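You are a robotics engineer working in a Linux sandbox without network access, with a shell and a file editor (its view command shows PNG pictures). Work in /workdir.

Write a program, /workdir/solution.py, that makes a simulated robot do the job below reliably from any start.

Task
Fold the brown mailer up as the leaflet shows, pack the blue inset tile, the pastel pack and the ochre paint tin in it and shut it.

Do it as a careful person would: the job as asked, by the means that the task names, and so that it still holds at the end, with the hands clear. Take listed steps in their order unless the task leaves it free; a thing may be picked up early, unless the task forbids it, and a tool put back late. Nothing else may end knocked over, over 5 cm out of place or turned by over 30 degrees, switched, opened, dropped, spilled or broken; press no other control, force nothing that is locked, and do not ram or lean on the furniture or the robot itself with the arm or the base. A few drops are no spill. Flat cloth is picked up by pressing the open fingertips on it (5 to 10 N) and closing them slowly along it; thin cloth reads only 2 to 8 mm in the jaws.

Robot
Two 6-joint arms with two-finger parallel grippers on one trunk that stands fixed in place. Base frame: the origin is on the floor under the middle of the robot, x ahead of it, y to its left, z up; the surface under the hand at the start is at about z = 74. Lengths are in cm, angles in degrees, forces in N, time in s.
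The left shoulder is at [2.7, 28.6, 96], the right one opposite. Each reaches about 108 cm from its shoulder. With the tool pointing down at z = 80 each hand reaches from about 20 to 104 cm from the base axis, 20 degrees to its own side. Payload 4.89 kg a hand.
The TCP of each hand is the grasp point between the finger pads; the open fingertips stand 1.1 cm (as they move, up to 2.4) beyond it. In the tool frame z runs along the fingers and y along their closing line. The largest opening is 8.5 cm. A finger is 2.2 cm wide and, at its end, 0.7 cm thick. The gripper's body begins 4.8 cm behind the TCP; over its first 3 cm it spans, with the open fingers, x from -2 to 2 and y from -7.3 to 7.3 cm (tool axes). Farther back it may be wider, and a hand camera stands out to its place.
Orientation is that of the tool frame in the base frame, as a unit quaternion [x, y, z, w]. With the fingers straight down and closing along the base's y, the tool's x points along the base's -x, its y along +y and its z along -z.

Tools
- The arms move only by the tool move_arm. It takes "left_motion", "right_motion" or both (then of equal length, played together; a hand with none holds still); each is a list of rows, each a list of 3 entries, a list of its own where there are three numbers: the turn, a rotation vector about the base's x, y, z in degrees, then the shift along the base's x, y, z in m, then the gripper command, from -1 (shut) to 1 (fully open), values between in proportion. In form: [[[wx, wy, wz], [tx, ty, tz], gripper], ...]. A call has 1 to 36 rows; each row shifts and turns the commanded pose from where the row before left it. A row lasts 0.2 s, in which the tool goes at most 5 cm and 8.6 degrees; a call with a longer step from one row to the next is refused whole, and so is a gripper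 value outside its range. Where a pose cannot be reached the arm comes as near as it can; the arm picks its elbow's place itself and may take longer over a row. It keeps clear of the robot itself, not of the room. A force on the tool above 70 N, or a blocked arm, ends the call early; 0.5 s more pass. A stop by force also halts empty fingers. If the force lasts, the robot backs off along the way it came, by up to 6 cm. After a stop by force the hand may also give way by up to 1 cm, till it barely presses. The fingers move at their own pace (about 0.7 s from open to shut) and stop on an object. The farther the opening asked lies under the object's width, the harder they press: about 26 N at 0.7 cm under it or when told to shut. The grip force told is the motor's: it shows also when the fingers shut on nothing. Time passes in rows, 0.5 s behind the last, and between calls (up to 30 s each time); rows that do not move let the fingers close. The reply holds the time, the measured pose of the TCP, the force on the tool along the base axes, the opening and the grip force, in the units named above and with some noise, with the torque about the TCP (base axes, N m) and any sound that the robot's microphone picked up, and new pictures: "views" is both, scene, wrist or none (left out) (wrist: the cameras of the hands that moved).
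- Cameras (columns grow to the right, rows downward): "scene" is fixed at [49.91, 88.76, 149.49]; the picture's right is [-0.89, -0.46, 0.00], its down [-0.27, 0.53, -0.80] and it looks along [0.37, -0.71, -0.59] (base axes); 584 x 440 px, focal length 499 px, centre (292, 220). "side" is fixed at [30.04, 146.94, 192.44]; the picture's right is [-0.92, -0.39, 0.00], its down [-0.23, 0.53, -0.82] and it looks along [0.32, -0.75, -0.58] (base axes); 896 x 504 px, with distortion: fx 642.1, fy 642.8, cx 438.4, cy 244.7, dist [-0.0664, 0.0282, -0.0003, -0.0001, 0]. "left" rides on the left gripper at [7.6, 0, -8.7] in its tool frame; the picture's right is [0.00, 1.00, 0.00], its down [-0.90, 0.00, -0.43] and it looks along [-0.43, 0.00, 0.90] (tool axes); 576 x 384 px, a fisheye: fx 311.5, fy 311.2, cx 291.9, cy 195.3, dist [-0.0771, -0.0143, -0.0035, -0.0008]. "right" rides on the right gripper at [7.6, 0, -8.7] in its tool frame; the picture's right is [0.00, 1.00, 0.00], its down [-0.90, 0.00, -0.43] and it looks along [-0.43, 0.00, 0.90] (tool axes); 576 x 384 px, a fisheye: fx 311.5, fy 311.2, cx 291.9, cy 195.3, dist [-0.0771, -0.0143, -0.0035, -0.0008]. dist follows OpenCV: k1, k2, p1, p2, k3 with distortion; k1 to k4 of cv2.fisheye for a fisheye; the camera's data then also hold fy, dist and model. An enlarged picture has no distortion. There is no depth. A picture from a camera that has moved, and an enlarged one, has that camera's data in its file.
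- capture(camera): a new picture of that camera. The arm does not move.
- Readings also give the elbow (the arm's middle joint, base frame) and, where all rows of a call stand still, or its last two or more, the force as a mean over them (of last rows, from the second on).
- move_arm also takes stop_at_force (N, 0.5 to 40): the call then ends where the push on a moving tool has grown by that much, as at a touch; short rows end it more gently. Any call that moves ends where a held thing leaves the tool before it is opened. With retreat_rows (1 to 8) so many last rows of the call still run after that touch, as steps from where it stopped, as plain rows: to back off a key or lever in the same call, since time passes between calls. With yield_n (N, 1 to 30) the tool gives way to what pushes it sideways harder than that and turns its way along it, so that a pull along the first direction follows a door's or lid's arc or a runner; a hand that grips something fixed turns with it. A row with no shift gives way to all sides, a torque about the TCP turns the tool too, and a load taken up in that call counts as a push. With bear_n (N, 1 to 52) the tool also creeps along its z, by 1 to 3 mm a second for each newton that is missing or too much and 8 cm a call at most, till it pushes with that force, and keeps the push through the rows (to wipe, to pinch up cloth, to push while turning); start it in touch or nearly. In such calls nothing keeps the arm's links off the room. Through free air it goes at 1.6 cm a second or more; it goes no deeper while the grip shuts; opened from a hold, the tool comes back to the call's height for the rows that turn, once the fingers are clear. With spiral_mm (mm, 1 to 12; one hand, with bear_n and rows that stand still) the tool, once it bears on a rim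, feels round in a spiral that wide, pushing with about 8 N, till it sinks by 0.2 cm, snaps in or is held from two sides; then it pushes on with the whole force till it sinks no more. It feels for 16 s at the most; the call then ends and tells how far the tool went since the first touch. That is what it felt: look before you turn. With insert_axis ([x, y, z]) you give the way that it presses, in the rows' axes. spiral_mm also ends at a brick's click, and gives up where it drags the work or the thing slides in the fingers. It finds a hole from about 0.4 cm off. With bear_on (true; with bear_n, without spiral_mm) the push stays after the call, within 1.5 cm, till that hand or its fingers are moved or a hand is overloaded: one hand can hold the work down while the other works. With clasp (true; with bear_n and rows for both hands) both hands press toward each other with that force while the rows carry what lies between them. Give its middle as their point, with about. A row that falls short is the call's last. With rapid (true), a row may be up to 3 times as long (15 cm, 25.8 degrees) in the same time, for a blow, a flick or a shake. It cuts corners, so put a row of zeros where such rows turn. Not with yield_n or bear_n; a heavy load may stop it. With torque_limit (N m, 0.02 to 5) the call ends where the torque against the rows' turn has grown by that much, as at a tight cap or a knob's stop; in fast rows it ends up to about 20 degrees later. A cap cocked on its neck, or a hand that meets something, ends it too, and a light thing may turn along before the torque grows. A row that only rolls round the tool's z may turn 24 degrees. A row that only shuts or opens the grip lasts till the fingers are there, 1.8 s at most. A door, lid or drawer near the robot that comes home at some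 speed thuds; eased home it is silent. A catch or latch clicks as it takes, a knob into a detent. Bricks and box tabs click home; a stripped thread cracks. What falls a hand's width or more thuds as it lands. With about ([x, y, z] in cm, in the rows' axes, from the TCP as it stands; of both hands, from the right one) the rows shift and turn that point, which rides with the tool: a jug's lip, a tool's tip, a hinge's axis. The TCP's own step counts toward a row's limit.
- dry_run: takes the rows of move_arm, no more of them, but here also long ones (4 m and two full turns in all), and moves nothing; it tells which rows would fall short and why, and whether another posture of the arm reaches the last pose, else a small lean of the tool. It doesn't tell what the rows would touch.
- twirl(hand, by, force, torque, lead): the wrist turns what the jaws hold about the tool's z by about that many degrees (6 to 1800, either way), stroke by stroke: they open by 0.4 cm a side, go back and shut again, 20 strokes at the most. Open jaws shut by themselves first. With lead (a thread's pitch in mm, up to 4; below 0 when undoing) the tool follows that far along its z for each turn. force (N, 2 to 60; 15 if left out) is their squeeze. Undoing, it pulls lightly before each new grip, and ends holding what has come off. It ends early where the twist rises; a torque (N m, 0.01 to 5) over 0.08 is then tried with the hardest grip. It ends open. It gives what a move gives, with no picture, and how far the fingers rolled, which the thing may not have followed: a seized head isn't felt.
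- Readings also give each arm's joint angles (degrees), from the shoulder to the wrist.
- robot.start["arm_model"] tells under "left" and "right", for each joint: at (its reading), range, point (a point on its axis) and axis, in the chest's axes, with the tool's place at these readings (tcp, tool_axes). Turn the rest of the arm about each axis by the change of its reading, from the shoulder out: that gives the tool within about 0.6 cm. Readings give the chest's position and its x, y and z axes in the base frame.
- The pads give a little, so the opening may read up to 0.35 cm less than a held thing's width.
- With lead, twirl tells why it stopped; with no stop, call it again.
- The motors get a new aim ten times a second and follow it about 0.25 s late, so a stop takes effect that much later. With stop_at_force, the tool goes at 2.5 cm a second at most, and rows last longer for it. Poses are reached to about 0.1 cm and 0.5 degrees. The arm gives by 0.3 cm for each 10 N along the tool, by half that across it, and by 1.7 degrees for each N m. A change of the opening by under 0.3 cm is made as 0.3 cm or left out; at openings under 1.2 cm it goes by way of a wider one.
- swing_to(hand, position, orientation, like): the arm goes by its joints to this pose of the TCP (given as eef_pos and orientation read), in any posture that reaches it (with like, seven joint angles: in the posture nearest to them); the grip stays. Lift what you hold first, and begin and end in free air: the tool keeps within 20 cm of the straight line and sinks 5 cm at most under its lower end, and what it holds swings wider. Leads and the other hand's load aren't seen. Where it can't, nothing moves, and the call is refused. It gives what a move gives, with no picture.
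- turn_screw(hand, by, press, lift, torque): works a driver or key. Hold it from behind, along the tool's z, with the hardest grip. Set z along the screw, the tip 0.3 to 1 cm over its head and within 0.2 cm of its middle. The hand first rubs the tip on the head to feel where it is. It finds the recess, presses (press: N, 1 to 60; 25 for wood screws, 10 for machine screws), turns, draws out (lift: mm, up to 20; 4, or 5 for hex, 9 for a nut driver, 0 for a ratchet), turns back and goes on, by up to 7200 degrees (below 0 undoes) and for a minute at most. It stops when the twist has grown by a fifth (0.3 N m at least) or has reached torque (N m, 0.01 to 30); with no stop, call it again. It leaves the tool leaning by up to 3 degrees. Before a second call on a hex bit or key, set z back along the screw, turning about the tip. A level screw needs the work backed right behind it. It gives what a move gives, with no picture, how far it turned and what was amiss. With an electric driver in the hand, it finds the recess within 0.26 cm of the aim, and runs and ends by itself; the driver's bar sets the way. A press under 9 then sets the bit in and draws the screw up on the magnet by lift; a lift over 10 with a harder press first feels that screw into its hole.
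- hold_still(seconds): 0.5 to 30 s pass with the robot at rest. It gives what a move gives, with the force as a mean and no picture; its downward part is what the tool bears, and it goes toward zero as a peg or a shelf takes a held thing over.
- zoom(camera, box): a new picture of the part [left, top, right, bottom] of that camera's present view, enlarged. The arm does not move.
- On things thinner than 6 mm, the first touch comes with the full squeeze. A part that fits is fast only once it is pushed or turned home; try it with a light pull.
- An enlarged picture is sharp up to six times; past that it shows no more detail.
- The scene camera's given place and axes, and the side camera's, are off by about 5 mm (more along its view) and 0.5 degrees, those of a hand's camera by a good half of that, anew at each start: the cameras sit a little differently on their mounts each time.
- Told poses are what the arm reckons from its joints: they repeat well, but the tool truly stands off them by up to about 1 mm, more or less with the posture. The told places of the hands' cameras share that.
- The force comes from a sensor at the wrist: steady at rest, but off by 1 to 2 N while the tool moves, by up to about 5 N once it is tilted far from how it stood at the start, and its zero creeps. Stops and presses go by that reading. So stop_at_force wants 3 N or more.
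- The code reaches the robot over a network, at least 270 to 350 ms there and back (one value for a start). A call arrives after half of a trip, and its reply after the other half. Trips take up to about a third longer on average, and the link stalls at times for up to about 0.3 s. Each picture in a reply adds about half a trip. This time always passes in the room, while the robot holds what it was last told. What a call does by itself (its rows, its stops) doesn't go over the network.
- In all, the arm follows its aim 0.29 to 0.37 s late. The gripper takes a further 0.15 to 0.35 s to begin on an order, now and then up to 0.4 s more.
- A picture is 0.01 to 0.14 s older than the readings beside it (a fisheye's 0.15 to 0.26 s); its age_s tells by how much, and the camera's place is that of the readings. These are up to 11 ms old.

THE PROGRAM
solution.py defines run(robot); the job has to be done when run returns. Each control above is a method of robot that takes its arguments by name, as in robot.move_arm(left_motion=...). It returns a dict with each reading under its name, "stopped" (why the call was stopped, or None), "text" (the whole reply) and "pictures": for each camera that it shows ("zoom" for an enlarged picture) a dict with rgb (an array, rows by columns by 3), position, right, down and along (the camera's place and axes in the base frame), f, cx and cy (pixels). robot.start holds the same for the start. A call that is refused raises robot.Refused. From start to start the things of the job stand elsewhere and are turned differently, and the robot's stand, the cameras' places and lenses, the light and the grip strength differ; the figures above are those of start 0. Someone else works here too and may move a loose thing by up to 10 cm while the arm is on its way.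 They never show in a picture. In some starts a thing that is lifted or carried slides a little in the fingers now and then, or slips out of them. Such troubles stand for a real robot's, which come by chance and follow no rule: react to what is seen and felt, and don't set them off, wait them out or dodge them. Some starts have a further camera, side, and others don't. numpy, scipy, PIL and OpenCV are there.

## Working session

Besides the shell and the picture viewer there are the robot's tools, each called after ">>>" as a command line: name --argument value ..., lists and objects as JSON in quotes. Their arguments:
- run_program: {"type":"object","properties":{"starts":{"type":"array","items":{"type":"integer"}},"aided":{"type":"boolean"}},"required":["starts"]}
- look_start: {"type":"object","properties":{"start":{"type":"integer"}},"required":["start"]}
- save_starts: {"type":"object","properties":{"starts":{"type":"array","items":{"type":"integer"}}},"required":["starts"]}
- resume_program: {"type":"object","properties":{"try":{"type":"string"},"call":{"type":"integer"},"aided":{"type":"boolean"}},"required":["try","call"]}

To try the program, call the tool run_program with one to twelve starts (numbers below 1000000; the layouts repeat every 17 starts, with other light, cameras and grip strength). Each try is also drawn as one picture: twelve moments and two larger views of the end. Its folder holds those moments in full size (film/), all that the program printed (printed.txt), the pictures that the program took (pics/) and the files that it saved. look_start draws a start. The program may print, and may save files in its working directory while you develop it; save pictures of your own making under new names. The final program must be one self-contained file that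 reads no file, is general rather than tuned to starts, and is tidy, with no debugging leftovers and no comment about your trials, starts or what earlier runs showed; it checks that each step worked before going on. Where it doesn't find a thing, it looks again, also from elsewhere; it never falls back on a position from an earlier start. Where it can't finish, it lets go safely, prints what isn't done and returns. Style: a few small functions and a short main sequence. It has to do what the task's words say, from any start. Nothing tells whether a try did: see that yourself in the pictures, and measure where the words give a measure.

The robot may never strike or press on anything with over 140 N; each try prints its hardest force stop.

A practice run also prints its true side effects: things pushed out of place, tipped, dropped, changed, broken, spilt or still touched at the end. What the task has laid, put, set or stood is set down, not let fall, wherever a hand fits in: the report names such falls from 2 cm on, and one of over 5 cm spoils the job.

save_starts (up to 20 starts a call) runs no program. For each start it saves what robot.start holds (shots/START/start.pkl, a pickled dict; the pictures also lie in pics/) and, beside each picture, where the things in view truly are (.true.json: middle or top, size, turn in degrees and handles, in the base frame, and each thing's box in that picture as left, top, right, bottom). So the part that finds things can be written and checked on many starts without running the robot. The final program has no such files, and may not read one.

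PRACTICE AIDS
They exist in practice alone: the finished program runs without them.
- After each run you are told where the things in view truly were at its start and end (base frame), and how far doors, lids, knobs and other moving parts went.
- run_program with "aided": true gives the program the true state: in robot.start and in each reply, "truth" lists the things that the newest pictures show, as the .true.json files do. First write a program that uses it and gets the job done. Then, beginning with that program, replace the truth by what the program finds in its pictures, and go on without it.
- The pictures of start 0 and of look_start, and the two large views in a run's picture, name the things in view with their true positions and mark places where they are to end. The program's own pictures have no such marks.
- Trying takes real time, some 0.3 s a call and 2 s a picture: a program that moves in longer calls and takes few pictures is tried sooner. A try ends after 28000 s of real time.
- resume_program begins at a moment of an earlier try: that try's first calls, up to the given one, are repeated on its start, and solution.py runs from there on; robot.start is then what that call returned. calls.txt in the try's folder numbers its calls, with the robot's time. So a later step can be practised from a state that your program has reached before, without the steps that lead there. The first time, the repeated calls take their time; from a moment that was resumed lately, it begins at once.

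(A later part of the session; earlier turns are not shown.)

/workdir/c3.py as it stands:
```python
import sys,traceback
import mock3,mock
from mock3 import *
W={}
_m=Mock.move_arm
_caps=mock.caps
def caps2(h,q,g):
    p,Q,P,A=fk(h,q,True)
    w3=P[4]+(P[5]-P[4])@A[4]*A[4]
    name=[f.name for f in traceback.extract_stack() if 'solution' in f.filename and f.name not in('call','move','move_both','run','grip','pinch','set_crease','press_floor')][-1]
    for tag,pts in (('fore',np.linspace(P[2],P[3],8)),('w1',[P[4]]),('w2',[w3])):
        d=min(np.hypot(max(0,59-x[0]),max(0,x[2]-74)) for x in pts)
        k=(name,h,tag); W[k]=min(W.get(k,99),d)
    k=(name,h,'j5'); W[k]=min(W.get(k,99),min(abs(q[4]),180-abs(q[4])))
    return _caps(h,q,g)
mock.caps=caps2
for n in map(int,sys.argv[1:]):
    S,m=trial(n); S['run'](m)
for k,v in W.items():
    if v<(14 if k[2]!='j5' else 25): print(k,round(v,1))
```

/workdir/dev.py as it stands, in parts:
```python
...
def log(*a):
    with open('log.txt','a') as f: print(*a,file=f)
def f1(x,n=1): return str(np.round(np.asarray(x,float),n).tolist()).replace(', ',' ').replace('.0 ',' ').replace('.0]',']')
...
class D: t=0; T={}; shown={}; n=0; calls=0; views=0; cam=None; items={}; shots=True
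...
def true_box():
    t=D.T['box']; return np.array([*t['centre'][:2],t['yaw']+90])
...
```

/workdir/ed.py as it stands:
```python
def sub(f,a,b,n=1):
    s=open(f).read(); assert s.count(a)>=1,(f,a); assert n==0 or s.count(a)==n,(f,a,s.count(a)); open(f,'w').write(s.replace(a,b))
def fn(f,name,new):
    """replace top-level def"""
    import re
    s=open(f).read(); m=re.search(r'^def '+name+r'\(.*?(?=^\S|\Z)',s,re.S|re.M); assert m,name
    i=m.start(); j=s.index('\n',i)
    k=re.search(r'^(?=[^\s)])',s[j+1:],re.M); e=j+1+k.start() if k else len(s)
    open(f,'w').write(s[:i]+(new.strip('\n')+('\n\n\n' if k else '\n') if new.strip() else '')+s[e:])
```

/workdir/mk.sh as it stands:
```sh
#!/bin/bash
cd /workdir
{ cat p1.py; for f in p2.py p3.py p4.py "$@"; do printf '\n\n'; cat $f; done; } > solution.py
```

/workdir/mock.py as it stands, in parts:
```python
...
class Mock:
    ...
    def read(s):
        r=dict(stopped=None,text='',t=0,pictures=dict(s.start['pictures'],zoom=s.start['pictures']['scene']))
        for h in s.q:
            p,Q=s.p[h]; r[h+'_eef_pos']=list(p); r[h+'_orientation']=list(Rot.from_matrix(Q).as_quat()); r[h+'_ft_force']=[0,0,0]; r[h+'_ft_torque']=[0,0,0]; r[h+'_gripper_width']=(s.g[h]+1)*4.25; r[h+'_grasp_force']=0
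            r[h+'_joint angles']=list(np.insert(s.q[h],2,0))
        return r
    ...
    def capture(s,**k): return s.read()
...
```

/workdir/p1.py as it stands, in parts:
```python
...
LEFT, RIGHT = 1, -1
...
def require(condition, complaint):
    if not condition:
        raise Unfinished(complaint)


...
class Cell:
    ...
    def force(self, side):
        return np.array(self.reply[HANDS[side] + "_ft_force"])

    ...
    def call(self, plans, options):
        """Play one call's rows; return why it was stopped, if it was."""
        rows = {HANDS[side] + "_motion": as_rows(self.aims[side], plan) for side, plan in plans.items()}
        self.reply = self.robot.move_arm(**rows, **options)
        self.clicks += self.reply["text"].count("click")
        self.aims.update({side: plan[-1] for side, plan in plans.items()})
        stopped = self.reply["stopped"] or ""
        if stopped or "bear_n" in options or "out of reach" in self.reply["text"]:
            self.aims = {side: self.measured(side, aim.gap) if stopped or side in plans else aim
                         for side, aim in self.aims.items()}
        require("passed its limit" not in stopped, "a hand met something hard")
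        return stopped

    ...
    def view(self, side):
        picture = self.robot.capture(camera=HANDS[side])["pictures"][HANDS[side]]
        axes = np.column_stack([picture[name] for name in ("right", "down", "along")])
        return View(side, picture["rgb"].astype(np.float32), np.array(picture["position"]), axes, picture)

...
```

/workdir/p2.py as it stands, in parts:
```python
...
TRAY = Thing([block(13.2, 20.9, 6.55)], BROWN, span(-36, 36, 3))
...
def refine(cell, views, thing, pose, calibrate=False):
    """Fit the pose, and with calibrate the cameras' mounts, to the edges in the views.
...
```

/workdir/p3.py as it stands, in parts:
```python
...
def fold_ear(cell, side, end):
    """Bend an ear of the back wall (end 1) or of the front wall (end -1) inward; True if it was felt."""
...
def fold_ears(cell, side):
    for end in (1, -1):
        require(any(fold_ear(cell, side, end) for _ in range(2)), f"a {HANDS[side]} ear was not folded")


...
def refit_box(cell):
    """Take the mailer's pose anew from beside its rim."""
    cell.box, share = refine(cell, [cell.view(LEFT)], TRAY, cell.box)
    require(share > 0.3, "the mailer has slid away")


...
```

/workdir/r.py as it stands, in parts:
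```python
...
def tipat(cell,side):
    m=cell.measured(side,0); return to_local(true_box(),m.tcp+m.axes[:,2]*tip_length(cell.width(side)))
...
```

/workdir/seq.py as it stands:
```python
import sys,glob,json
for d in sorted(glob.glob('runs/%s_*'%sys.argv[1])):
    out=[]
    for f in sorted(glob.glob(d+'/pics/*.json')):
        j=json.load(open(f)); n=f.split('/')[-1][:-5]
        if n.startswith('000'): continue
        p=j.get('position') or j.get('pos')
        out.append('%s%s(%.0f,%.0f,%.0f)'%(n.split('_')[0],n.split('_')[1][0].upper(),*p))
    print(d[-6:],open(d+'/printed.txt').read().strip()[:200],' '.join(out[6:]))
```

>>> resume_program --try "070_start82605" --call 266 --aided true

```text
start 82605: the program ran to its end; ended at 820 s after 64 calls; force stops 0; side effects: none; picture: runs/074_start82605/film.png
truly, at the start (base frame, cm): brown mailer middle [72.3, -1.5, 74.1], turned -114.0 degrees; blue inset tile middle [65.0, 21.6, 74.8], turned -93.0 degrees; brown mailer inside top [72.6, -1.6, 74.3], turned -114.0 degrees; pastel pack middle [73.8, -38.6, 74.8], turned -32.0 degrees; ochre paint tin middle [83.9, -31.4, 74.8], turned -53.0 degrees; brown mailer left front ear middle [68.9, 14.1, 74.1], turned to -0.0 degrees (shut 90.0, open 0.0); brown mailer front wall middle [63.6, 2.4, 74.1], turned to 0.0 degrees (shut 90.0, open 0.0); brown mailer right inner wall middle [64.0, -20.1, 74.1], turned to 0.0 degrees (shut 90.0, open 0.0); brown mailer left outer wall middle [77.8, 10.9, 74.1], turned to 0.0 degrees (shut 90.0, open 0.0); brown mailer right wall top middle [65.4, -17.0, 74.1], turned to 0.0 degrees (shut 90.0, open 0.0); brown mailer left wall top middle [79.2, 14.0, 74.1], turned to 0.0 degrees (shut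 90.0, open 0.0); brown mailer left inner wall middle [80.6, 17.2, 74.1], turned to 0.0 degrees (shut 90.0, open 0.0); brown mailer right outer wall middle [66.8, -13.8, 74.1], turned to 0.0 degrees (shut 90.0, open 0.0); brown mailer right back ear middle [75.7, -17.1, 74.1], turned to 0.0 degrees (shut 90.0, open 0.0); brown mailer right front ear middle [58.5, -9.4, 74.1], turned to -0.0 degrees (shut 90.0, open 0.0); brown mailer left back ear middle [86.1, 6.5, 74.1], turned to 0.0 degrees (shut 90.0, open 0.0)
truly, at the end (base frame, cm): brown mailer middle [68.4, -4.8, 74.1], turned -91.0 degrees; blue inset tile middle [65.8, -1.7, 75.1], turned -91.0 degrees; brown mailer inside top [68.8, -4.8, 74.3], turned -91.0 degrees; pastel pack middle [68.7, -8.0, 75.1], turned -1.0 degrees; brown mailer right wall top middle [68.2, -14.8, 80.5], turned to 89.5 degrees (shut 90.0, open 0.0); brown mailer left wall top middle [68.6, 5.2, 80.5], turned to 88.2 degrees (shut 90.0, open 0.0); brown mailer right outer wall middle [68.2, -15.1, 77.3], turned to 89.6 degrees (shut 90.0, open 0.0); brown mailer left outer wall middle [68.6, 5.6, 77.3], turned to 89.6 degrees (shut 90.0, open 0.0); brown mailer right inner wall middle [68.2, -14.4, 77.4], turned to 89.8 degrees (shut 90.0, open 0.0); brown mailer right lid wing middle [68.3, -13.8, 77.9], turned to 94.5 degrees (shut 90.0, open 0.0); brown mailer left inner wall middle [68.6, 4.8, 77.4], turned to 91.1 degrees (shut 90.0, open 0.0); brown mailer left lid wing middle [68.6, 4.3, 77.9], turned to 93.6 degrees (shut 90.0, open 0.0); brown mailer lid middle [68.5, -4.8, 80.2], turned to 91.5 degrees (shut 90.0, open 0.0); brown mailer front wall middle [62.0, -4.7, 77.3], turned to 89.5 degrees (shut 90.0, open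 0.0); brown mailer tuck flap middle [62.3, -4.7, 77.2], turned to 88.1 degrees (shut 90.0, open 0.0); brown mailer back wall middle [74.8, -4.9, 77.3], turned to 90.6 degrees (shut 90.0, open 0.0)
truly, parts that move: brown mailer left front ear turns from 90 (shut) to 0 (open) degrees: -0 at the start, -0 to 90.1 on the way, 89.9 at the end; brown mailer front wall turns from 90 (shut) to 0 (open) degrees: 0 at the start, 0 to 90 on the way, 89.5 at the end; brown mailer right inner wall turns from 90 (shut) to 0 (open) degrees: 0 at the start, 0 to 89.8 on the way, 89.8 at the end; brown mailer left outer wall turns from 90 (shut) to 0 (open) degrees: 0 at the start, 0 to 90.4 on the way, 89.6 at the end; brown mailer right wall top turns from 90 (shut) to 0 (open) degrees: 0 at the start, 0 to 89.6 on the way, 89.5 at the end; brown mailer left wall top turns from 90 (shut) to 0 (open) degrees: 0 at the start, 0 to 88.4 on the way, 88.2 at the end; brown mailer left inner wall turns from 90 (shut) to 0 (open) degrees: 0 at the start, 0 to 91.1 on the way, 91.1 at the end; brown mailer right outer wall turns from 90 (shut) to 0 (open) degrees: 0 at the start, 0 to 89.6 on the way, 89.6 at the end
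{1: array([1.0184187, 1.0520852, 1.0722774], dtype=float32), -1: array([1.1938552, 1.1793803, 1.2105184], dtype=float32)}
box [68.45 -4.45 -0.6] true [68.3 -4.6 -1]
  fit up [0, 0, 0] [-0.44 0.19 -0.68] 0.32
  fit up [1, 0, 0] [-0.41 0.19 -0.65] 0.35
  fit up [-1, 0, 3] [-0.42 0.18 -0.55] 0.33
  fit up [0, 1, -3] [-0.43 0.19 -0.67] 0.34
  fit up [0, -1, 0] [-0.16 0.14 0.95] 0.35
  fit up [0.8, 0.8, 5] [-0.43 0.19 -0.62] 0.34
21 pin_rim  B=90 F=90 eBL=90 eBR=90 eFL=90 eFR=90 iL=91 iR=90 oL=90 oR=90 tL=88 tR=90 wL=94 wR=94 err[0.4 -0.1 0.4]
pin LID=-1 wL=94 wR=94 TF=-0 B=90 err[0.4 -0.1 0.4] l F[-5.1 3.1 22.8] tip[-0.35 10.2 7.41] w0.00 r F[-0.3 0.4 0] tip[-2.72 -28.84 16.1] w0.00
    TF^113
31 crease_flap  LID=-7 TF=67 err[0.5 -0.2 0.4]
flap LID=-7 wL=94 wR=94 TF=67 B=91 err[0.5 -0.2 0.4] l F[-1 -0.4 21.5] tip[-0.33 10.17 7.44] w0.00 r F[-0.7 -4.3 2.3] tip[-2.52 1.35 22.28] w2.99
36 lower_lid  LID=42 err[0.5 -0.2 0.4]
lid LID=42 wL=94 wR=94 TF=67 B=91 err[0.5 -0.2 0.4] l F[-0.6 -0.3 22.1] tip[-0.32 10.16 7.44] w0.00 r F[-0.3 0.6 -1] tip[0.56 2.3 15.92] w0.00
FAIL is_shut returned False
41 is_shut  err[0.5 -0.2 0.4]
half open: False
  fit half [0, 0, 0] [-0.71 0.19 -1.62] 0.44
  fit half [1, 0, 0] [-0.67 0.17 -1.99] 0.45
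  fit half [-1, 0, 3] [-0.81 0.15 -0.49] 0.4
  fit half [0, 1, -3] [-0.69 0.18 -1.74] 0.45
  fit half [0, -1, 0] [-0.72 0.19 -1.47] 0.43
  fit half [0.8, 0.8, 5] [-0.69 0.18 -1.74] 0.45
47 pin_rim  err[0.8 -0.1 0.8]
56 tuck_flap  LID=92 TF=88 err[0.8 -0.2 0.8]
tuck LID=92 wL=94 wR=94 TF=88 B=91 err[0.8 -0.2 0.8] l F[-0.7 0.6 25.9] tip[-0.57 10.2 7.43] w0.00 r F[-0.5 0.8 -0.4] tip[-4.24 -28.71 15.97] w0.00
60 is_shut  err[0.8 -0.2 0.8]
True
  fit shut [0, 0, 0] [-0.62 0.22 -1.4] 0.6
  fit shut [1, 0, 0] [-0.57 0.2 -1.75] 0.59
  fit shut [-1, 0, 3] [-0.69 0.2 -0.68] 0.6
  fit shut [0, 1, -3] [-0.59 0.21 -1.72] 0.58
  fit shut [0, -1, 0] [-0.64 0.22 -1.22] 0.59
  fit shut [0.8, 0.8, 5] [-0.58 0.2 -1.67] 0.59
end LID=92 wL=94 wR=94 TF=88 B=91 err[0.8 -0.2 0.8] l F[0.9 -1.8 1.2] tip[-5.52 17.24 9.92] w0.00 r F[-0.2 1 -0.4] tip[-4.16 -28.69 15.95] w0.00
```

```bash
cd /workdir && cat runs/0[4-7]*/log.txt | grep -h '^ *!' | sed -E 's/^ *![0-9]* *//; s/[0-9.]+/N/g' | cut -c1-100 | sort | uniq -c | sort -rn | head -40; grep -l blocked runs/*/log.txt
```

```text
     90 heard: click, click
     76 stopped in row N (right hand): the force on the tool changed by as much as was asked; the commanded 
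     48 stopped in row N (left hand): the force on the tool changed by as much as was asked; the commanded p
     18 stopped in row N (left hand): the held thing left the tool; the commanded pose is now the measured o
     15 stopped in row N (right hand): the held thing left the tool; the commanded pose is now the measured 
      4 the left forearm leant on something, up to N N
      3 heard: thud
      3 hardest press of base, trunk or arm so far: N N
      1 right hand out of reach, approached as far as the arm can: row N (row N: the arm would meet the othe
      1 right hand out of reach, approached as far as the arm can: row N (row N: joint N at its end (N is at
```

```bash
cd /workdir && python3 - <<'E'
from ed import sub,fn
sub('p3.py','require(share > 0.3, "the mailer has slid away")','require(share > 0.25, "the mailer has slid away")')
sub('p1.py','require("passed its limit" not in stopped, "a hand met something hard")','require("passed its limit" not in stopped and "blocked" not in stopped, "an arm met something hard")')
E
cat > t7.py <<'E'
_is=is_shut
def is_shut(cell):
    r=_is(cell); cell.robot.capture(camera='scene'); p,s=refine(cell,[cell.view(LEFT)],TRAY,cell.box); log('  refit',f1(p-true_box(),2),round(s,2)); return r
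_pr=pin_rim
def pin_rim(cell):
    _pr(cell); cell.robot.capture(camera='scene'); log('  pinned',f1(cell.force(LEFT)),f1(tipat(cell,LEFT),2))
D.shots=False
E
./mk.sh dev.py r.py t7.py; cat sm.py | head -30
```

```text
import sys,glob,re,os
n=sys.argv[1] if sys.argv[1:] else sorted(glob.glob('/workdir/runs/*'))[-1].split('/')[-1][:3]
for d in sorted(glob.glob(f'/workdir/runs/{n}_*'),key=lambda d:int(d.split('start')[1])):
    if not os.path.exists(d+'/log.txt'): print(d,'no log'); continue
    L=open(d+'/log.txt').read().split('\n'); o=[]; x=[]; worst=0
    for l in L:
        w=l.split()
        if not w: continue
        if w[0].startswith('!'):
            if 'click, click' in l or 'as much as was asked' in l or ('left the tool' in l and 'roll' in next((m for m in L[L.index(l):] if m[:1].isdigit()),'')): continue
            x.append(l.strip()[:100]); continue
        if w[0]=='FAIL': x.append(l); continue
        if w[0]=='box': o.append('t'+w[-1]); continue
        if '^' in l: o+=w; continue
        t=w[1] if len(w)>1 else ''
        if t=='pin_rim': o+=re.findall(r'err\[[^\]]*\]',l)
        if t=='drag': o.append('d'); continue
        f=re.search(r'felt(\S+)',l)
        if f: o.append('f'+f[1])
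        keep={'right_back_wall':['B'],'turn_wingR':['wR','B'],'turn_wingL':['wL','B'],'raise_sideL':['B','wL'],'raise_sideR':['B','wR'],'squeeze_wingR':['wR'],'squeeze_wingL':['wL'],'is_shut':['LID'],'crease_flap':['TF'],'lower_lid':['LID'],'tuck_flap':['LID','TF'],'fold_earR':['eBR','eFR'],'fold_earL':['eBL','eFL'],'fold_back_wall':['B']}.get(t,[])
        o+=[a for a in w if a.split('=')[0] in keep]
        if t.startswith('set_down'): o+=re.findall(r'(?:tin|pack|tile)in\[[^\]]*\]',l)[:1] or ['park']
        for m in re.finditer(r'(tin|pack|tile)\S*\[[^\]]*\]e\[(\S+) (\S+)\]',l):
            if max(abs(float(m[2])),abs(float(m[3])))>0.55: x.append(f'{w[0]} {t} {m[0]}')
        e=re.search(r'err\[(\S+) (\S+) (\S+)\]',l)
        if e and not t.startswith(('drag','set_downX')) and (max(abs(float(e[1])),abs(float(e[2])))>0.55 or abs(float(e[3]))>2.5): x.append(f'{w[0]} {t} {e[0]}')
    print(d.split('_')[-1],' '.join(o).replace('d d','dd').replace('d d','dd'))
    for l in x[:14]: print('     ',l)
    p=open(d+'/printed.txt').read()
    if 'Traceback' in p: print(p[-600:])
```

>>> run_program --starts '[1,4,8,12,14,16]' --aided true

```text
start 1: the program ran to its end; ended at 800 s after 311 calls; force stops 0; side effects: none; picture: runs/075_start1/film.png
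truly, at the start (base frame, cm): brown mailer middle [71.3, -2.1, 74.1], turned -100.0 degrees; blue inset tile middle [80.7, 33.3, 74.8], turned -80.0 degrees; brown mailer inside top [71.7, -2.1, 74.3], turned -100.0 degrees; pastel pack middle [71.0, -30.7, 74.8], turned -12.0 degrees; ochre paint tin middle [91.3, -25.0, 74.8], turned -102.0 degrees; brown mailer left front ear middle [64.1, 12.2, 74.1], turned to -0.0 degrees (shut 90.0, open 0.0); brown mailer left inner wall middle [74.7, 18.1, 74.1], turned to 0.0 degrees (shut 90.0, open 0.0); brown mailer left wall top middle [74.1, 14.7, 74.1], turned to 0.0 degrees (shut 90.0, open 0.0); brown mailer left outer wall middle [73.5, 11.2, 74.1], turned to 0.0 degrees (shut 90.0, open 0.0); brown mailer right inner wall middle [67.8, -22.2, 74.1], turned to 0.0 degrees (shut 90.0, open 0.0); brown mailer front wall middle [61.9, -0.5, 74.1], turned to 0.0 degrees (shut 90.0, open 0.0); brown mailer left back ear middle [82.7, 9.0, 74.1], turned to 0.0 degrees (shut 90.0, open 0.0); brown mailer right wall top middle [68.4, -18.8, 74.1], turned to 0.0 degrees (shut 90.0, open 0.0); brown mailer right outer wall middle [69.0, -15.4, 74.1], turned to 0.0 degrees (shut 90.0, open 0.0); brown mailer right front ear middle [59.8, -13.2, 74.1], turned to -0.0 degrees (shut 90.0, open 0.0); brown mailer right back ear middle [78.4, -16.3, 74.1], turned to 0.0 degrees (shut 90.0, open 0.0)
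truly, at the end (base frame, cm): brown mailer middle [67.7, -4.3, 74.1], turned -91.0 degrees; blue inset tile middle [65.2, -1.3, 75.1], turned -91.0 degrees; brown mailer inside top [68.1, -4.3, 74.3], turned -91.0 degrees; pastel pack middle [67.8, -7.6, 75.1], turned -2.0 degrees; ochre paint tin middle [70.5, -1.5, 75.1], turned -117.0 degrees; brown mailer right wall top middle [67.5, -14.3, 80.4], turned to 91.6 degrees (shut 90.0, open 0.0); brown mailer left wall top middle [67.9, 5.7, 80.5], turned to 89.6 degrees (shut 90.0, open 0.0); brown mailer right outer wall middle [67.4, -14.7, 77.3], turned to 89.6 degrees (shut 90.0, open 0.0); brown mailer left outer wall middle [67.9, 6.0, 77.3], turned to 89.6 degrees (shut 90.0, open 0.0); brown mailer right front ear middle [63.9, -14.3, 77.2], turned to 89.6 degrees (shut 90.0, open 0.0); brown mailer left front ear middle [64.3, 5.8, 77.2], turned to 89.6 degrees (shut 90.0, open 0.0); brown mailer right inner wall middle [67.5, -14.0, 77.3], turned to 87.8 degrees (shut 90.0, open 0.0); brown mailer left inner wall middle [67.9, 5.3, 77.4], turned to 89.8 degrees (shut 90.0, open 0.0); brown mailer right lid wing middle [67.5, -13.4, 77.9], turned to 94.0 degrees (shut 90.0, open 0.0); brown mailer left lid wing middle [67.8, 4.7, 77.9], turned to 93.7 degrees (shut 90.0, open 0.0); brown mailer right back ear middle [70.9, -14.4, 77.1], turned to 89.6 degrees (shut 90.0, open 0.0)
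truly, parts that move: brown mailer left front ear turns from 90 (shut) to 0 (open) degrees: -0 at the start, -10.1 to 166.2 on the way, 89.6 at the end; brown mailer left inner wall turns from 90 (shut) to 0 (open) degrees: 0 at the start, 0 to 109.6 on the way, 89.8 at the end; brown mailer left wall top turns from 90 (shut) to 0 (open) degrees: 0 at the start, -0.3 to 99.1 on the way, 89.6 at the end; brown mailer left outer wall turns from 90 (shut) to 0 (open) degrees: 0 at the start, 0 to 90.4 on the way, 89.6 at the end; brown mailer right inner wall turns from 90 (shut) to 0 (open) degrees: 0 at the start, 0 to 108.7 on the way, 87.8 at the end; brown mailer front wall turns from 90 (shut) to 0 (open) degrees: 0 at the start, 0 to 139.7 on the way, 89.3 at the end; brown mailer left back ear turns from 90 (shut) to 0 (open) degrees: 0 at the start, -27.8 to 143 on the way, 89.6 at the end; brown mailer right wall top turns from 90 (shut) to 0 (open) degrees: 0 at the start, -0.1 to 99.6 on the way, 91.6 at the end

start 4: the program ran to its end; ended at 794 s after 332 calls; force stops 0; side effects: none; picture: runs/075_start4/film.png
truly, at the start (base frame, cm): brown mailer middle [72.4, -5.1, 74.1], turned -118.0 degrees; blue inset tile middle [69.0, 34.3, 74.8], turned -54.0 degrees; brown mailer inside top [72.8, -5.3, 74.3], turned -118.0 degrees; pastel pack middle [74.9, -29.6, 74.8], turned 2.0 degrees; ochre paint tin middle [78.8, -36.8, 74.8], turned -93.0 degrees; brown mailer right inner wall middle [62.8, -23.1, 74.1], turned to 0.0 degrees (shut 90.0, open 0.0); brown mailer left front ear middle [70.2, 10.7, 74.1], turned to -0.0 degrees (shut 90.0, open 0.0); brown mailer right wall top middle [64.4, -20.1, 74.1], turned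 to 0.0 degrees (shut 90.0, open 0.0); brown mailer right outer wall middle [66.0, -17.0, 74.1], turned to 0.0 degrees (shut 90.0, open 0.0); brown mailer right front ear middle [58.0, -12.0, 74.1], turned to -0.0 degrees (shut 90.0, open 0.0); brown mailer front wall middle [64.0, -0.6, 74.1], turned to 0.0 degrees (shut 90.0, open 0.0); brown mailer left outer wall middle [78.8, 6.8, 74.1], turned to 0.0 degrees (shut 90.0, open 0.0); brown mailer left wall top middle [80.5, 9.9, 74.1], turned to 0.0 degrees (shut 90.0, open 0.0); brown mailer right back ear middle [74.6, -20.9, 74.1], turned to 0.0 degrees (shut 90.0, open 0.0); brown mailer left inner wall middle [82.1, 12.9, 74.1], turned to 0.0 degrees (shut 90.0, open 0.0); brown mailer right lid wing middle [83.8, -24.3, 74.1], turned to 0.0 degrees (shut 90.0, open 0.0)
truly, at the end (base frame, cm): brown mailer middle [67.7, -4.6, 74.1], turned -91.0 degrees; blue inset tile middle [65.1, -1.5, 75.1], turned 0.0 degrees; brown mailer inside top [68.1, -4.7, 74.3], turned -91.0 degrees; pastel pack middle [67.8, -8.1, 75.1], turned 0.0 degrees; ochre paint tin middle [70.6, -1.6, 75.1], turned -103.0 degrees; brown mailer right wall top middle [67.6, -14.7, 80.5], turned to 89.8 degrees (shut 90.0, open 0.0); brown mailer left wall top middle [67.9, 5.4, 80.5], turned to 86.6 degrees (shut 90.0, open 0.0); brown mailer right outer wall middle [67.6, -15.0, 77.3], turned to 89.6 degrees (shut 90.0, open 0.0); brown mailer right front ear middle [64.0, -14.6, 77.2], turned to 89.6 degrees (shut 90.0, open 0.0); brown mailer right inner wall middle [67.6, -14.3, 77.4], turned to 89.5 degrees (shut 90.0, open 0.0); brown mailer right lid wing middle [67.6, -13.7, 77.9], turned to 93.5 degrees (shut 90.0, open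 0.0); brown mailer left outer wall middle [67.9, 5.7, 77.3], turned to 89.6 degrees (shut 90.0, open 0.0); brown mailer left front ear middle [64.3, 5.4, 77.2], turned to 89.6 degrees (shut 90.0, open 0.0); brown mailer right back ear middle [71.1, -14.7, 77.1], turned to 89.6 degrees (shut 90.0, open 0.0); brown mailer left inner wall middle [67.9, 5.0, 77.4], turned to 92.7 degrees (shut 90.0, open 0.0); brown mailer left lid wing middle [67.9, 4.4, 77.9], turned to 94.7 degrees (shut 90.0, open 0.0)
truly, parts that move: brown mailer right inner wall turns from 90 (shut) to 0 (open) degrees: 0 at the start, 0 to 110 on the way, 89.5 at the end; brown mailer left front ear turns from 90 (shut) to 0 (open) degrees: -0 at the start, -9.6 to 161.3 on the way, 89.6 at the end; brown mailer right wall top turns from 90 (shut) to 0 (open) degrees: 0 at the start, -0.2 to 99.6 on the way, 89.8 at the end; brown mailer right outer wall turns from 90 (shut) to 0 (open) degrees: 0 at the start, 0 to 90.4 on the way, 89.6 at the end; brown mailer right front ear turns from 90 (shut) to 0 (open) degrees: -0 at the start, -9.6 to 157.8 on the way, 89.6 at the end; brown mailer front wall turns from 90 (shut) to 0 (open) degrees: 0 at the start, 0 to 139.5 on the way, 89.4 at the end; brown mailer left outer wall turns from 90 (shut) to 0 (open) degrees: 0 at the start, 0 to 90.4 on the way, 89.6 at the end; brown mailer left wall top turns from 90 (shut) to 0 (open) degrees: 0 at the start, -0.2 to 99.2 on the way, 86.6 at the end

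start 8: the program ran to its end; ended at 818 s after 337 calls; force stops 0; side effects: none; picture: runs/075_start8/film.png
truly, at the start (base frame, cm): brown mailer middle [76.0, -4.8, 74.1], turned -123.0 degrees; blue inset tile middle [83.1, 29.7, 74.8], turned -57.0 degrees; brown mailer inside top [76.3, -5.0, 74.3], turned -123.0 degrees; pastel pack middle [75.2, -38.2, 74.8], turned 5.0 degrees; ochre paint tin middle [84.0, -33.4, 74.8], turned -88.0 degrees; brown mailer left front ear middle [75.1, 11.1, 74.1], turned to -0.0 degrees (shut 90.0, open 0.0); brown mailer front wall middle [68.0, 0.4, 74.1], turned to 0.0 degrees (shut 90.0, open 0.0); brown mailer left wall top middle [85.2, 9.5, 74.1], turned to 0.0 degrees (shut 90.0, open 0.0); brown mailer right inner wall middle [64.9, -21.9, 74.1], turned to 0.0 degrees (shut 90.0, open 0.0); brown mailer left outer wall middle [83.3, 6.6, 74.1], turned to 0.0 degrees (shut 90.0, open 0.0); brown mailer left inner wall middle [87.1, 12.4, 74.1], turned to 0.0 degrees (shut 90.0, open 0.0); brown mailer right wall top middle [66.7, -19.0, 74.1], turned to 0.0 degrees (shut 90.0, open 0.0); brown mailer right back ear middle [76.9, -20.7, 74.1], turned to 0.0 degrees (shut 90.0, open 0.0); brown mailer right outer wall middle [68.6, -16.1, 74.1], turned to 0.0 degrees (shut 90.0, open 0.0); brown mailer right lid wing middle [85.7, -24.8, 74.1], turned to 0.0 degrees (shut 90.0, open 0.0); brown mailer right front ear middle [61.1, -10.4, 74.1], turned to -0.0 degrees (shut 90.0, open 0.0)
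truly, at the end (base frame, cm): brown mailer middle [68.0, -4.5, 74.1], turned -92.0 degrees; blue inset tile middle [65.3, -1.5, 75.1], turned -92.0 degrees; brown mailer inside top [68.4, -4.5, 74.3], turned -92.0 degrees; ochre paint tin middle [71.2, -1.6, 75.1], turned -104.0 degrees; brown mailer right wall top middle [67.8, -14.5, 80.5], turned to 87.6 degrees (shut 90.0, open 0.0); brown mailer left wall top middle [68.3, 5.5, 80.5], turned to 89.7 degrees (shut 90.0, open 0.0); brown mailer right outer wall middle [67.8, -14.9, 77.3], turned to 89.6 degrees (shut 90.0, open 0.0); brown mailer right front ear middle [64.2, -14.4, 77.2], turned to 89.6 degrees (shut 90.0, open 0.0); brown mailer left outer wall middle [68.3, 5.8, 77.3], turned to 89.6 degrees (shut 90.0, open 0.0); brown mailer right inner wall middle [67.8, -14.1, 77.4], turned to 91.7 degrees (shut 90.0, open 0.0); brown mailer left front ear middle [64.8, 5.6, 77.2], turned to 89.9 degrees (shut 90.0, open 0.0); brown mailer right lid wing middle [67.8, -13.6, 77.9], turned to 93.5 degrees (shut 90.0, open 0.0); brown mailer left inner wall middle [68.3, 5.1, 77.4], turned to 89.7 degrees (shut 90.0, open 0.0); brown mailer right back ear middle [71.3, -14.6, 77.1], turned to 89.6 degrees (shut 90.0, open 0.0); brown mailer left lid wing middle [68.3, 4.6, 77.9], turned to 92.9 degrees (shut 90.0, open 0.0); brown mailer left back ear middle [71.8, 5.4, 77.1], turned to 89.6 degrees (shut 90.0, open 0.0)
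truly, parts that move: brown mailer left front ear turns from 90 (shut) to 0 (open) degrees: -0 at the start, -5.2 to 164.8 on the way, 89.9 at the end; brown mailer front wall turns from 90 (shut) to 0 (open) degrees: 0 at the start, 0 to 137.3 on the way, 89.5 at the end; brown mailer left wall top turns from 90 (shut) to 0 (open) degrees: 0 at the start, -0.2 to 99 on the way, 89.7 at the end; brown mailer right inner wall turns from 90 (shut) to 0 (open) degrees: 0 at the start, 0 to 109.3 on the way, 91.7 at the end; brown mailer left outer wall turns from 90 (shut) to 0 (open) degrees: 0 at the start, 0 to 90.4 on the way, 89.6 at the end; brown mailer left inner wall turns from 90 (shut) to 0 (open) degrees: 0 at the start, 0 to 109.5 on the way, 89.7 at the end; brown mailer right wall top turns from 90 (shut) to 0 (open) degrees: 0 at the start, -0.2 to 99.4 on the way, 87.6 at the end; brown mailer right back ear turns from 90 (shut) to 0 (open) degrees: 0 at the start, -49.7 to 147.4 on the way, 89.6 at the end

start 12: the program ran to its end; ended at 809 s after 321 calls; force stops 0; side effects: none; picture: runs/075_start12/film.png
truly, at the start (base frame, cm): brown mailer middle [71.8, -5.8, 74.1], turned -67.0 degrees; blue inset tile middle [71.3, 36.5, 74.8], turned -48.0 degrees; brown mailer inside top [72.1, -5.7, 74.3], turned -67.0 degrees; pastel pack middle [73.9, -34.0, 74.8], turned -18.0 degrees; ochre paint tin middle [94.9, -19.9, 74.8], turned -124.0 degrees; brown mailer left inner wall middle [63.8, 13.0, 74.1], turned to 0.0 degrees (shut 90.0, open 0.0); brown mailer left wall top middle [65.1, 9.8, 74.1], turned to 0.0 degrees (shut 90.0, open 0.0); brown mailer left outer wall middle [66.5, 6.6, 74.1], turned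 to 0.0 degrees (shut 90.0, open 0.0); brown mailer right front ear middle [68.1, -21.4, 74.1], turned to -0.0 degrees (shut 90.0, open 0.0); brown mailer left front ear middle [58.1, 2.3, 74.1], turned to -0.0 degrees (shut 90.0, open 0.0); brown mailer left back ear middle [75.4, 9.7, 74.1], turned to 0.0 degrees (shut 90.0, open 0.0); brown mailer right inner wall middle [79.7, -24.6, 74.1], turned to 0.0 degrees (shut 90.0, open 0.0); brown mailer right wall top middle [78.4, -21.5, 74.1], turned to 0.0 degrees (shut 90.0, open 0.0); brown mailer right outer wall middle [77.0, -18.3, 74.1], turned to 0.0 degrees (shut 90.0, open 0.0); brown mailer front wall middle [63.0, -9.6, 74.1], turned to 0.0 degrees (shut 90.0, open 0.0); brown mailer left lid wing middle [84.8, 12.3, 74.1], turned to 0.0 degrees (shut 90.0, open 0.0)
truly, at the end (base frame, cm): brown mailer middle [67.6, -4.1, 74.1], turned -89.0 degrees; blue inset tile middle [65.1, -1.1, 75.1], turned 1.0 degrees; brown mailer inside top [68.0, -4.1, 74.3], turned -89.0 degrees; ochre paint tin middle [70.4, -1.1, 75.1], turned -130.0 degrees; brown mailer right wall top middle [67.9, -14.2, 80.4], turned to 91.5 degrees (shut 90.0, open 0.0); brown mailer left wall top middle [67.4, 5.9, 80.5], turned to 87.5 degrees (shut 90.0, open 0.0); brown mailer right outer wall middle [67.9, -14.5, 77.3], turned to 89.6 degrees (shut 90.0, open 0.0); brown mailer right front ear middle [64.3, -14.2, 77.2], turned to 89.6 degrees (shut 90.0, open 0.0); brown mailer left outer wall middle [67.4, 6.2, 77.3], turned to 89.6 degrees (shut 90.0, open 0.0); brown mailer left front ear middle [63.8, 5.8, 77.2], turned to 89.6 degrees (shut 90.0, open 0.0); brown mailer right inner wall middle [67.8, -13.8, 77.3],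 turned to 87.9 degrees (shut 90.0, open 0.0); brown mailer left inner wall middle [67.4, 5.5, 77.4], turned to 91.9 degrees (shut 90.0, open 0.0); brown mailer right lid wing middle [67.8, -13.2, 77.9], turned to 93.6 degrees (shut 90.0, open 0.0); brown mailer left lid wing middle [67.4, 4.9, 77.9], turned to 92.4 degrees (shut 90.0, open 0.0); brown mailer right back ear middle [71.3, -14.1, 77.1], turned to 89.6 degrees (shut 90.0, open 0.0); brown mailer left back ear middle [70.9, 5.9, 77.1], turned to 89.6 degrees (shut 90.0, open 0.0)
truly, parts that move: brown mailer left inner wall turns from 90 (shut) to 0 (open) degrees: 0 at the start, 0 to 110 on the way, 91.9 at the end; brown mailer left wall top turns from 90 (shut) to 0 (open) degrees: 0 at the start, -0.2 to 99.6 on the way, 87.5 at the end; brown mailer left outer wall turns from 90 (shut) to 0 (open) degrees: 0 at the start, 0 to 90.4 on the way, 89.6 at the end; brown mailer right front ear turns from 90 (shut) to 0 (open) degrees: -0 at the start, -4.7 to 158 on the way, 89.6 at the end; brown mailer left front ear turns from 90 (shut) to 0 (open) degrees: -0 at the start, -4.7 to 156.4 on the way, 89.6 at the end; brown mailer left back ear turns from 90 (shut) to 0 (open) degrees: 0 at the start, -26.8 to 149.1 on the way, 89.6 at the end; brown mailer right inner wall turns from 90 (shut) to 0 (open) degrees: 0 at the start, 0 to 109.9 on the way, 87.9 at the end; brown mailer right wall top turns from 90 (shut) to 0 (open) degrees: 0 at the start, -0.2 to 99.4 on the way, 91.5 at the end

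start 14: the program ran to its end; ended at 767 s after 304 calls; force stops 0; side effects: none; picture: runs/075_start14/film.png
truly, at the start (base frame, cm): brown mailer middle [72.1, -1.6, 74.1], turned -109.0 degrees; blue inset tile middle [83.0, 36.2, 74.8], turned -112.0 degrees; brown mailer inside top [72.5, -1.7, 74.3], turned -109.0 degrees; pastel pack middle [72.7, -36.7, 74.8], turned -14.0 degrees; ochre paint tin middle [95.0, -31.3, 74.8], turned -79.0 degrees; brown mailer right inner wall middle [65.3, -20.9, 74.1], turned to 0.0 degrees (shut 90.0, open 0.0); brown mailer right wall top middle [66.4, -17.6, 74.1], turned to 0.0 degrees (shut 90.0, open 0.0); brown mailer right outer wall middle [67.6, -14.4, 74.1], turned to 0.0 degrees (shut 90.0, open 0.0); brown mailer left front ear middle [67.5, 13.6, 74.1], turned to -0.0 degrees (shut 90.0, open 0.0); brown mailer right back ear middle [76.7, -16.9, 74.1], turned to 0.0 degrees (shut 90.0, open 0.0); brown mailer front wall middle [63.1, 1.5, 74.1], turned to 0.0 degrees (shut 90.0, open 0.0); brown mailer right front ear middle [58.9, -10.6, 74.1], turned to -0.0 degrees (shut 90.0, open 0.0); brown mailer right lid wing middle [86.2, -18.8, 74.1], turned to 0.0 degrees (shut 90.0, open 0.0); brown mailer left outer wall middle [76.6, 11.1, 74.1], turned to 0.0 degrees (shut 90.0, open 0.0); brown mailer left wall top middle [77.7, 14.4, 74.1], turned to 0.0 degrees (shut 90.0, open 0.0); brown mailer left inner wall middle [78.9, 17.6, 74.1], turned to 0.0 degrees (shut 90.0, open 0.0)
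truly, at the end (base frame, cm): brown mailer middle [68.1, -4.3, 74.1], turned -92.0 degrees; blue inset tile middle [65.7, -1.3, 75.1], turned -92.0 degrees; brown mailer inside top [68.5, -4.4, 74.3], turned -92.0 degrees; pastel pack middle [68.3, -7.7, 75.1], turned -1.0 degrees; ochre paint tin middle [71.1, -1.5, 75.1], turned -92.0 degrees; brown mailer right wall top middle [67.8, -14.4, 80.5], turned to 87.6 degrees (shut 90.0, open 0.0); brown mailer left wall top middle [68.4, 5.7, 80.5], turned to 86.7 degrees (shut 90.0, open 0.0); brown mailer right outer wall middle [67.8, -14.7, 77.3], turned to 89.6 degrees (shut 90.0, open 0.0); brown mailer right front ear middle [64.2, -14.2, 77.2], turned to 89.6 degrees (shut 90.0, open 0.0); brown mailer left outer wall middle [68.4, 6.0, 77.3], turned to 89.6 degrees (shut 90.0, open 0.0); brown mailer left front ear middle [64.8, 5.8, 77.2], turned to 89.9 degrees (shut 90.0, open 0.0); brown mailer right inner wall middle [67.8, -14.0, 77.4], turned to 91.8 degrees (shut 90.0, open 0.0); brown mailer right lid wing middle [67.8, -13.5, 77.9], turned to 90.9 degrees (shut 90.0, open 0.0); brown mailer left inner wall middle [68.4, 5.3, 77.4], turned to 92.7 degrees (shut 90.0, open 0.0); brown mailer left lid wing middle [68.4, 4.7, 77.9], turned to 92.6 degrees (shut 90.0, open 0.0); brown mailer right back ear middle [71.2, -14.5, 77.1], turned to 89.6 degrees (shut 90.0, open 0.0)
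truly, parts that move: brown mailer right inner wall turns from 90 (shut) to 0 (open) degrees: 0 at the start, 0 to 109.5 on the way, 91.8 at the end; brown mailer right wall top turns from 90 (shut) to 0 (open) degrees: 0 at the start, -0.1 to 99.5 on the way, 87.6 at the end; brown mailer right outer wall turns from 90 (shut) to 0 (open) degrees: 0 at the start, 0 to 90.4 on the way, 89.6 at the end; brown mailer left front ear turns from 90 (shut) to 0 (open) degrees: -0 at the start, -9 to 163 on the way, 89.9 at the end; brown mailer right back ear turns from 90 (shut) to 0 (open) degrees: 0 at the start, -45.9 to 148.9 on the way, 89.6 at the end; brown mailer front wall turns from 90 (shut) to 0 (open) degrees: 0 at the start, 0 to 139.2 on the way, 89.2 at the end; brown mailer right front ear turns from 90 (shut) to 0 (open) degrees: -0 at the start, -9 to 156.4 on the way, 89.6 at the end; brown mailer right lid wing turns from 90 (shut) to 0 (open) degrees: 0 at the start, -29.2 to 157.8 on the way, 90.9 at the end

start 16: the program ran to its end; ended at 797 s after 320 calls; force stops 0; side effects: none; picture: runs/075_start16/film.png
truly, at the start (base frame, cm): brown mailer middle [74.4, -7.4, 74.1], turned -67.0 degrees; blue inset tile middle [75.7, 29.7, 74.8], turned -78.0 degrees; brown mailer inside top [74.8, -7.2, 74.3], turned -67.0 degrees; pastel pack middle [68.9, -33.5, 74.8], turned 30.0 degrees; ochre paint tin middle [95.7, -24.7, 74.8], turned -65.0 degrees; brown mailer left inner wall middle [66.5, 11.5, 74.1], turned to 0.0 degrees (shut 90.0, open 0.0); brown mailer left wall top middle [67.8, 8.3, 74.1], turned to 0.0 degrees (shut 90.0, open 0.0); brown mailer left front ear middle [60.7, 0.9, 74.1], turned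 to -0.0 degrees (shut 90.0, open 0.0); brown mailer left outer wall middle [69.2, 5.1, 74.1], turned to 0.0 degrees (shut 90.0, open 0.0); brown mailer right front ear middle [70.7, -22.9, 74.1], turned to -0.0 degrees (shut 90.0, open 0.0); brown mailer left back ear middle [78.1, 8.1, 74.1], turned to 0.0 degrees (shut 90.0, open 0.0); brown mailer front wall middle [65.6, -11.0, 74.1], turned to 0.0 degrees (shut 90.0, open 0.0)
truly, at the end (base frame, cm): brown mailer middle [67.7, -4.5, 74.1], turned -88.0 degrees; blue inset tile middle [65.1, -1.5, 75.1], turned -88.0 degrees; brown mailer inside top [68.1, -4.5, 74.3], turned -88.0 degrees; pastel pack middle [68.2, -7.7, 75.1], turned 2.0 degrees; ochre paint tin middle [70.6, -1.4, 75.1], turned -79.0 degrees; brown mailer right wall top middle [68.0, -14.5, 80.4], turned to 90.9 degrees (shut 90.0, open 0.0); brown mailer left wall top middle [67.4, 5.6, 80.5], turned to 86.9 degrees (shut 90.0, open 0.0); brown mailer right outer wall middle [68.1, -14.8, 77.3], turned to 89.6 degrees (shut 90.0, open 0.0); brown mailer right front ear middle [64.5, -14.6, 77.2], turned to 89.6 degrees (shut 90.0, open 0.0); brown mailer left outer wall middle [67.4, 5.9, 77.3], turned to 89.6 degrees (shut 90.0, open 0.0); brown mailer right inner wall middle [68.0, -14.1, 77.3], turned to 88.5 degrees (shut 90.0, open 0.0); brown mailer left front ear middle [63.9, 5.4, 77.2], turned to 89.6 degrees (shut 90.0, open 0.0); brown mailer right lid wing middle [68.0, -13.5, 77.9], turned to 93.1 degrees (shut 90.0, open 0.0); brown mailer left inner wall middle [67.4, 5.2, 77.4], turned to 92.4 degrees (shut 90.0, open 0.0); brown mailer right back ear middle [71.5, -14.4, 77.1], turned to 89.6 degrees (shut 90.0, open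 0.0); brown mailer left lid wing middle [67.5, 4.6, 77.9], turned to 92.7 degrees (shut 90.0, open 0.0)
truly, parts that move: brown mailer left inner wall turns from 90 (shut) to 0 (open) degrees: 0 at the start, 0 to 109.4 on the way, 92.4 at the end; brown mailer left wall top turns from 90 (shut) to 0 (open) degrees: 0 at the start, -0.2 to 99.1 on the way, 86.9 at the end; brown mailer left front ear turns from 90 (shut) to 0 (open) degrees: -0 at the start, -2.5 to 156.7 on the way, 89.6 at the end; brown mailer left outer wall turns from 90 (shut) to 0 (open) degrees: 0 at the start, 0 to 90.4 on the way, 89.6 at the end; brown mailer right front ear turns from 90 (shut) to 0 (open) degrees: -0 at the start, -2.5 to 159.6 on the way, 89.6 at the end; brown mailer left back ear turns from 90 (shut) to 0 (open) degrees: 0 at the start, -26.2 to 146.4 on the way, 89.6 at the end; brown mailer front wall turns from 90 (shut) to 0 (open) degrees: 0 at the start, 0 to 135.7 on the way, 89.4 at the end; brown mailer right outer wall turns from 90 (shut) to 0 (open) degrees: 0 at the start, 0 to 90.4 on the way, 89.6 at the end
```

```bash
cd /workdir && python3 sm.py 075 | cut -c1-420; grep -h "pinned\|refit\|leant\|hardest" runs/075_*/log.txt; python3 seq.py 075 | cut -c1-60
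```

```text
start1 park park dd f2.2 f6.5 B=92 f9.7 f0.2 eBR=87 f0.9 f1.8 eFR=92 f1.0 eBL=84 f1.4 eFL=98 B=91 wL=-12 B=87 B=89 wR=-12 tinin[2.8 2.8 1.1] tilein[-2.6 3 1.1] packin[0.3 -3.4 1.1] B=91 wL=56 wL^158 w^0.01 wL=94 wR=56 wR^158 w^-0.07 wR=94 err[-0 0 -0.1] TF^114 TF=67 LID=42 LID=91 TF=89 t800.3
      FAIL fold_earR returned False
start4 park ddddd f1.6 f7.6 B=91 f8.2 f1.1 eBR=87 f0.8 eFR=93 f1.2 eBL=84 f1.1 eFL=95 B=90 wL=-12 B=87 B=89 wR=-12 tinin[2.8 3.1 1.1] park tilein[-2.8 3.1 1.1] packin[0.2 -3.4 1.1] wL=56 wL^160 w^-0.15 wL=95 wR=57 wR^157 w^0.05 wR=94 err[-0.2 -0.2 -0.4] TF^115 TF=68 LID=42 LID=91 TF=88 t793.5
      !221 stopped in row 8 (left hand): the held thing left the tool; the commanded pose is now the measu
      FAIL set_downL returned False
      222 set_downL tile[70.1 28.9]e[1 -5.3]
start8 park ddd park ddd f2.2 f8.9 B=91 f6.9 f1.1 eBR=86 f1.0 eFR=93 f2.2 eBL=83 f1.9 eFL=97 B=90 wL=-12 B=86 wR=-12 tinin[3 3 1.1] tilein[-2.9 3 1.1] packin[0.5 -3.4 1.1] B=90 wL=56 wL^156 w^0.05 wL=93 wR=56 wR^157 w^0.02 wR=94 err[0.2 0 -0.1] TF^114 TF=67 LID=42 LID=91 TF=88 t818.0
      !324 stopped in row 9 (right hand): the held thing left the tool; the commanded pose is now the meas
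start12 park park dddd f2.9 f9.3 B=91 f6.7 f1.3 eBR=87 f1.2 eFR=94 f1.1 eBL=87 f1.2 eFL=92 B=89 wL=-12 wR=-12 tinin[2.9 3 1.1] tilein[-2.4 3.1 1.1] packin[0.4 -3.3 1.1] wL=56 wL^156 w^-0.00 wL=93 wR=56 wR^158 w^-0.04 wR=94 err[-0.1 0.2 0.7] TF^115 TF=68 LID=43 LID=91 TF=88 t808.8
start14 park park dd f1.5 f7.3 B=90 f9.7 f1.4 eBR=87 f1.3 eFR=92 f1.2 eBL=83 f1.2 eFL=96 B=89 wL=-12 B=87 wR=-12 tinin[2.9 3 1.1] tilein[-2.6 3 1.1] packin[0.3 -3.4 1.1] B=90 wL=56 wL^156 w^0.02 wL=93 wR=56 wR^155 w^0.04 wR=91 err[-0.1 0.1 0.7] TF^114 TF=67 LID=42 LID=91 TF=89 t767.0
start16 park park dddd f2.1 f8.7 B=91 f6.2 f0.3 eBR=86 f1.9 eFR=94 f1.5 eBL=84 f1.1 eFL=92 B=90 wL=-12 B=88 B=90 wR=-13 tinin[3 2.9 1.1] tilein[-2.6 3.1 1.1] packin[0.3 -3.3 1.1] wL=56 wL^156 w^0.01 wL=93 wR=56 wR^157 w^0.01 wR=93 err[0 0 0.5] TF^114 TF=67 LID=42 LID=91 TF=88 t796.5
      !307 stopped in row 9 (right hand): the held thing left the tool; the commanded pose is now the meas
  pinned [-5.9 7.2 17.7] [-0.26 10.16 7.44]
  refit [-0.36 -0.26 -0.2] 0.56
  pinned [-4.4 4.5 32.6] [0.15 10.13 7.43]
  refit [-0.3 -0.33 0.33] 0.57
  pinned [-4.1 5.7 25.3] [0.12 10.16 7.45]
  refit [-0.25 -0.24 -0.5] 0.67
  pinned [-3.5 2.3 23.6] [0.02 10.09 7.46]
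  refit [-0.19 -0.08 -0.24] 0.57
  pinned [-0.4 6.8 22.9] [0.14 10.17 7.45]
  refit [-0.17 -0.22 0.03] 0.57
  pinned [-5.6 2.2 22.8] [-0.15 10.07 7.47]
  refit [-0.16 -0.14 -0.14] 0.53
start1  013R(76,-26,92) 015R(79,-27,85) 028R(60,-29,95) 030R
tart12  013R(80,-23,92) 015R(83,-22,85) 028R(63,-30,95) 030R
tart14  013R(80,-35,92) 015R(83,-34,85) 028R(62,-34,95) 030R
tart16  013R(81,-28,92) 015R(84,-27,85) 028R(59,-39,95) 030R
start4  013R(64,-30,95) 015R(65,-30,87) 035L(66,22,112) 036R
start8  013R(68,-35,92) 015R(71,-36,85) 035L(66,22,112) 036R
```

```bash
cd /workdir && python3 - <<'E'
from ed import sub
sub('p3.py','any(fold_ear(cell, side, end) for _ in range(2))','any(fold_ear(cell, side, end) for _ in range(3))')
E
./mk.sh && cp solution.py old/good_076.py && python3 -m pyflakes solution.py; python3 -c "import ast;ast.parse(open('solution.py').read())"; wc -l solution.py; awk 'length>120' solution.py
```

```text
1041 solution.py
python3.13: No module named pyflakes
```

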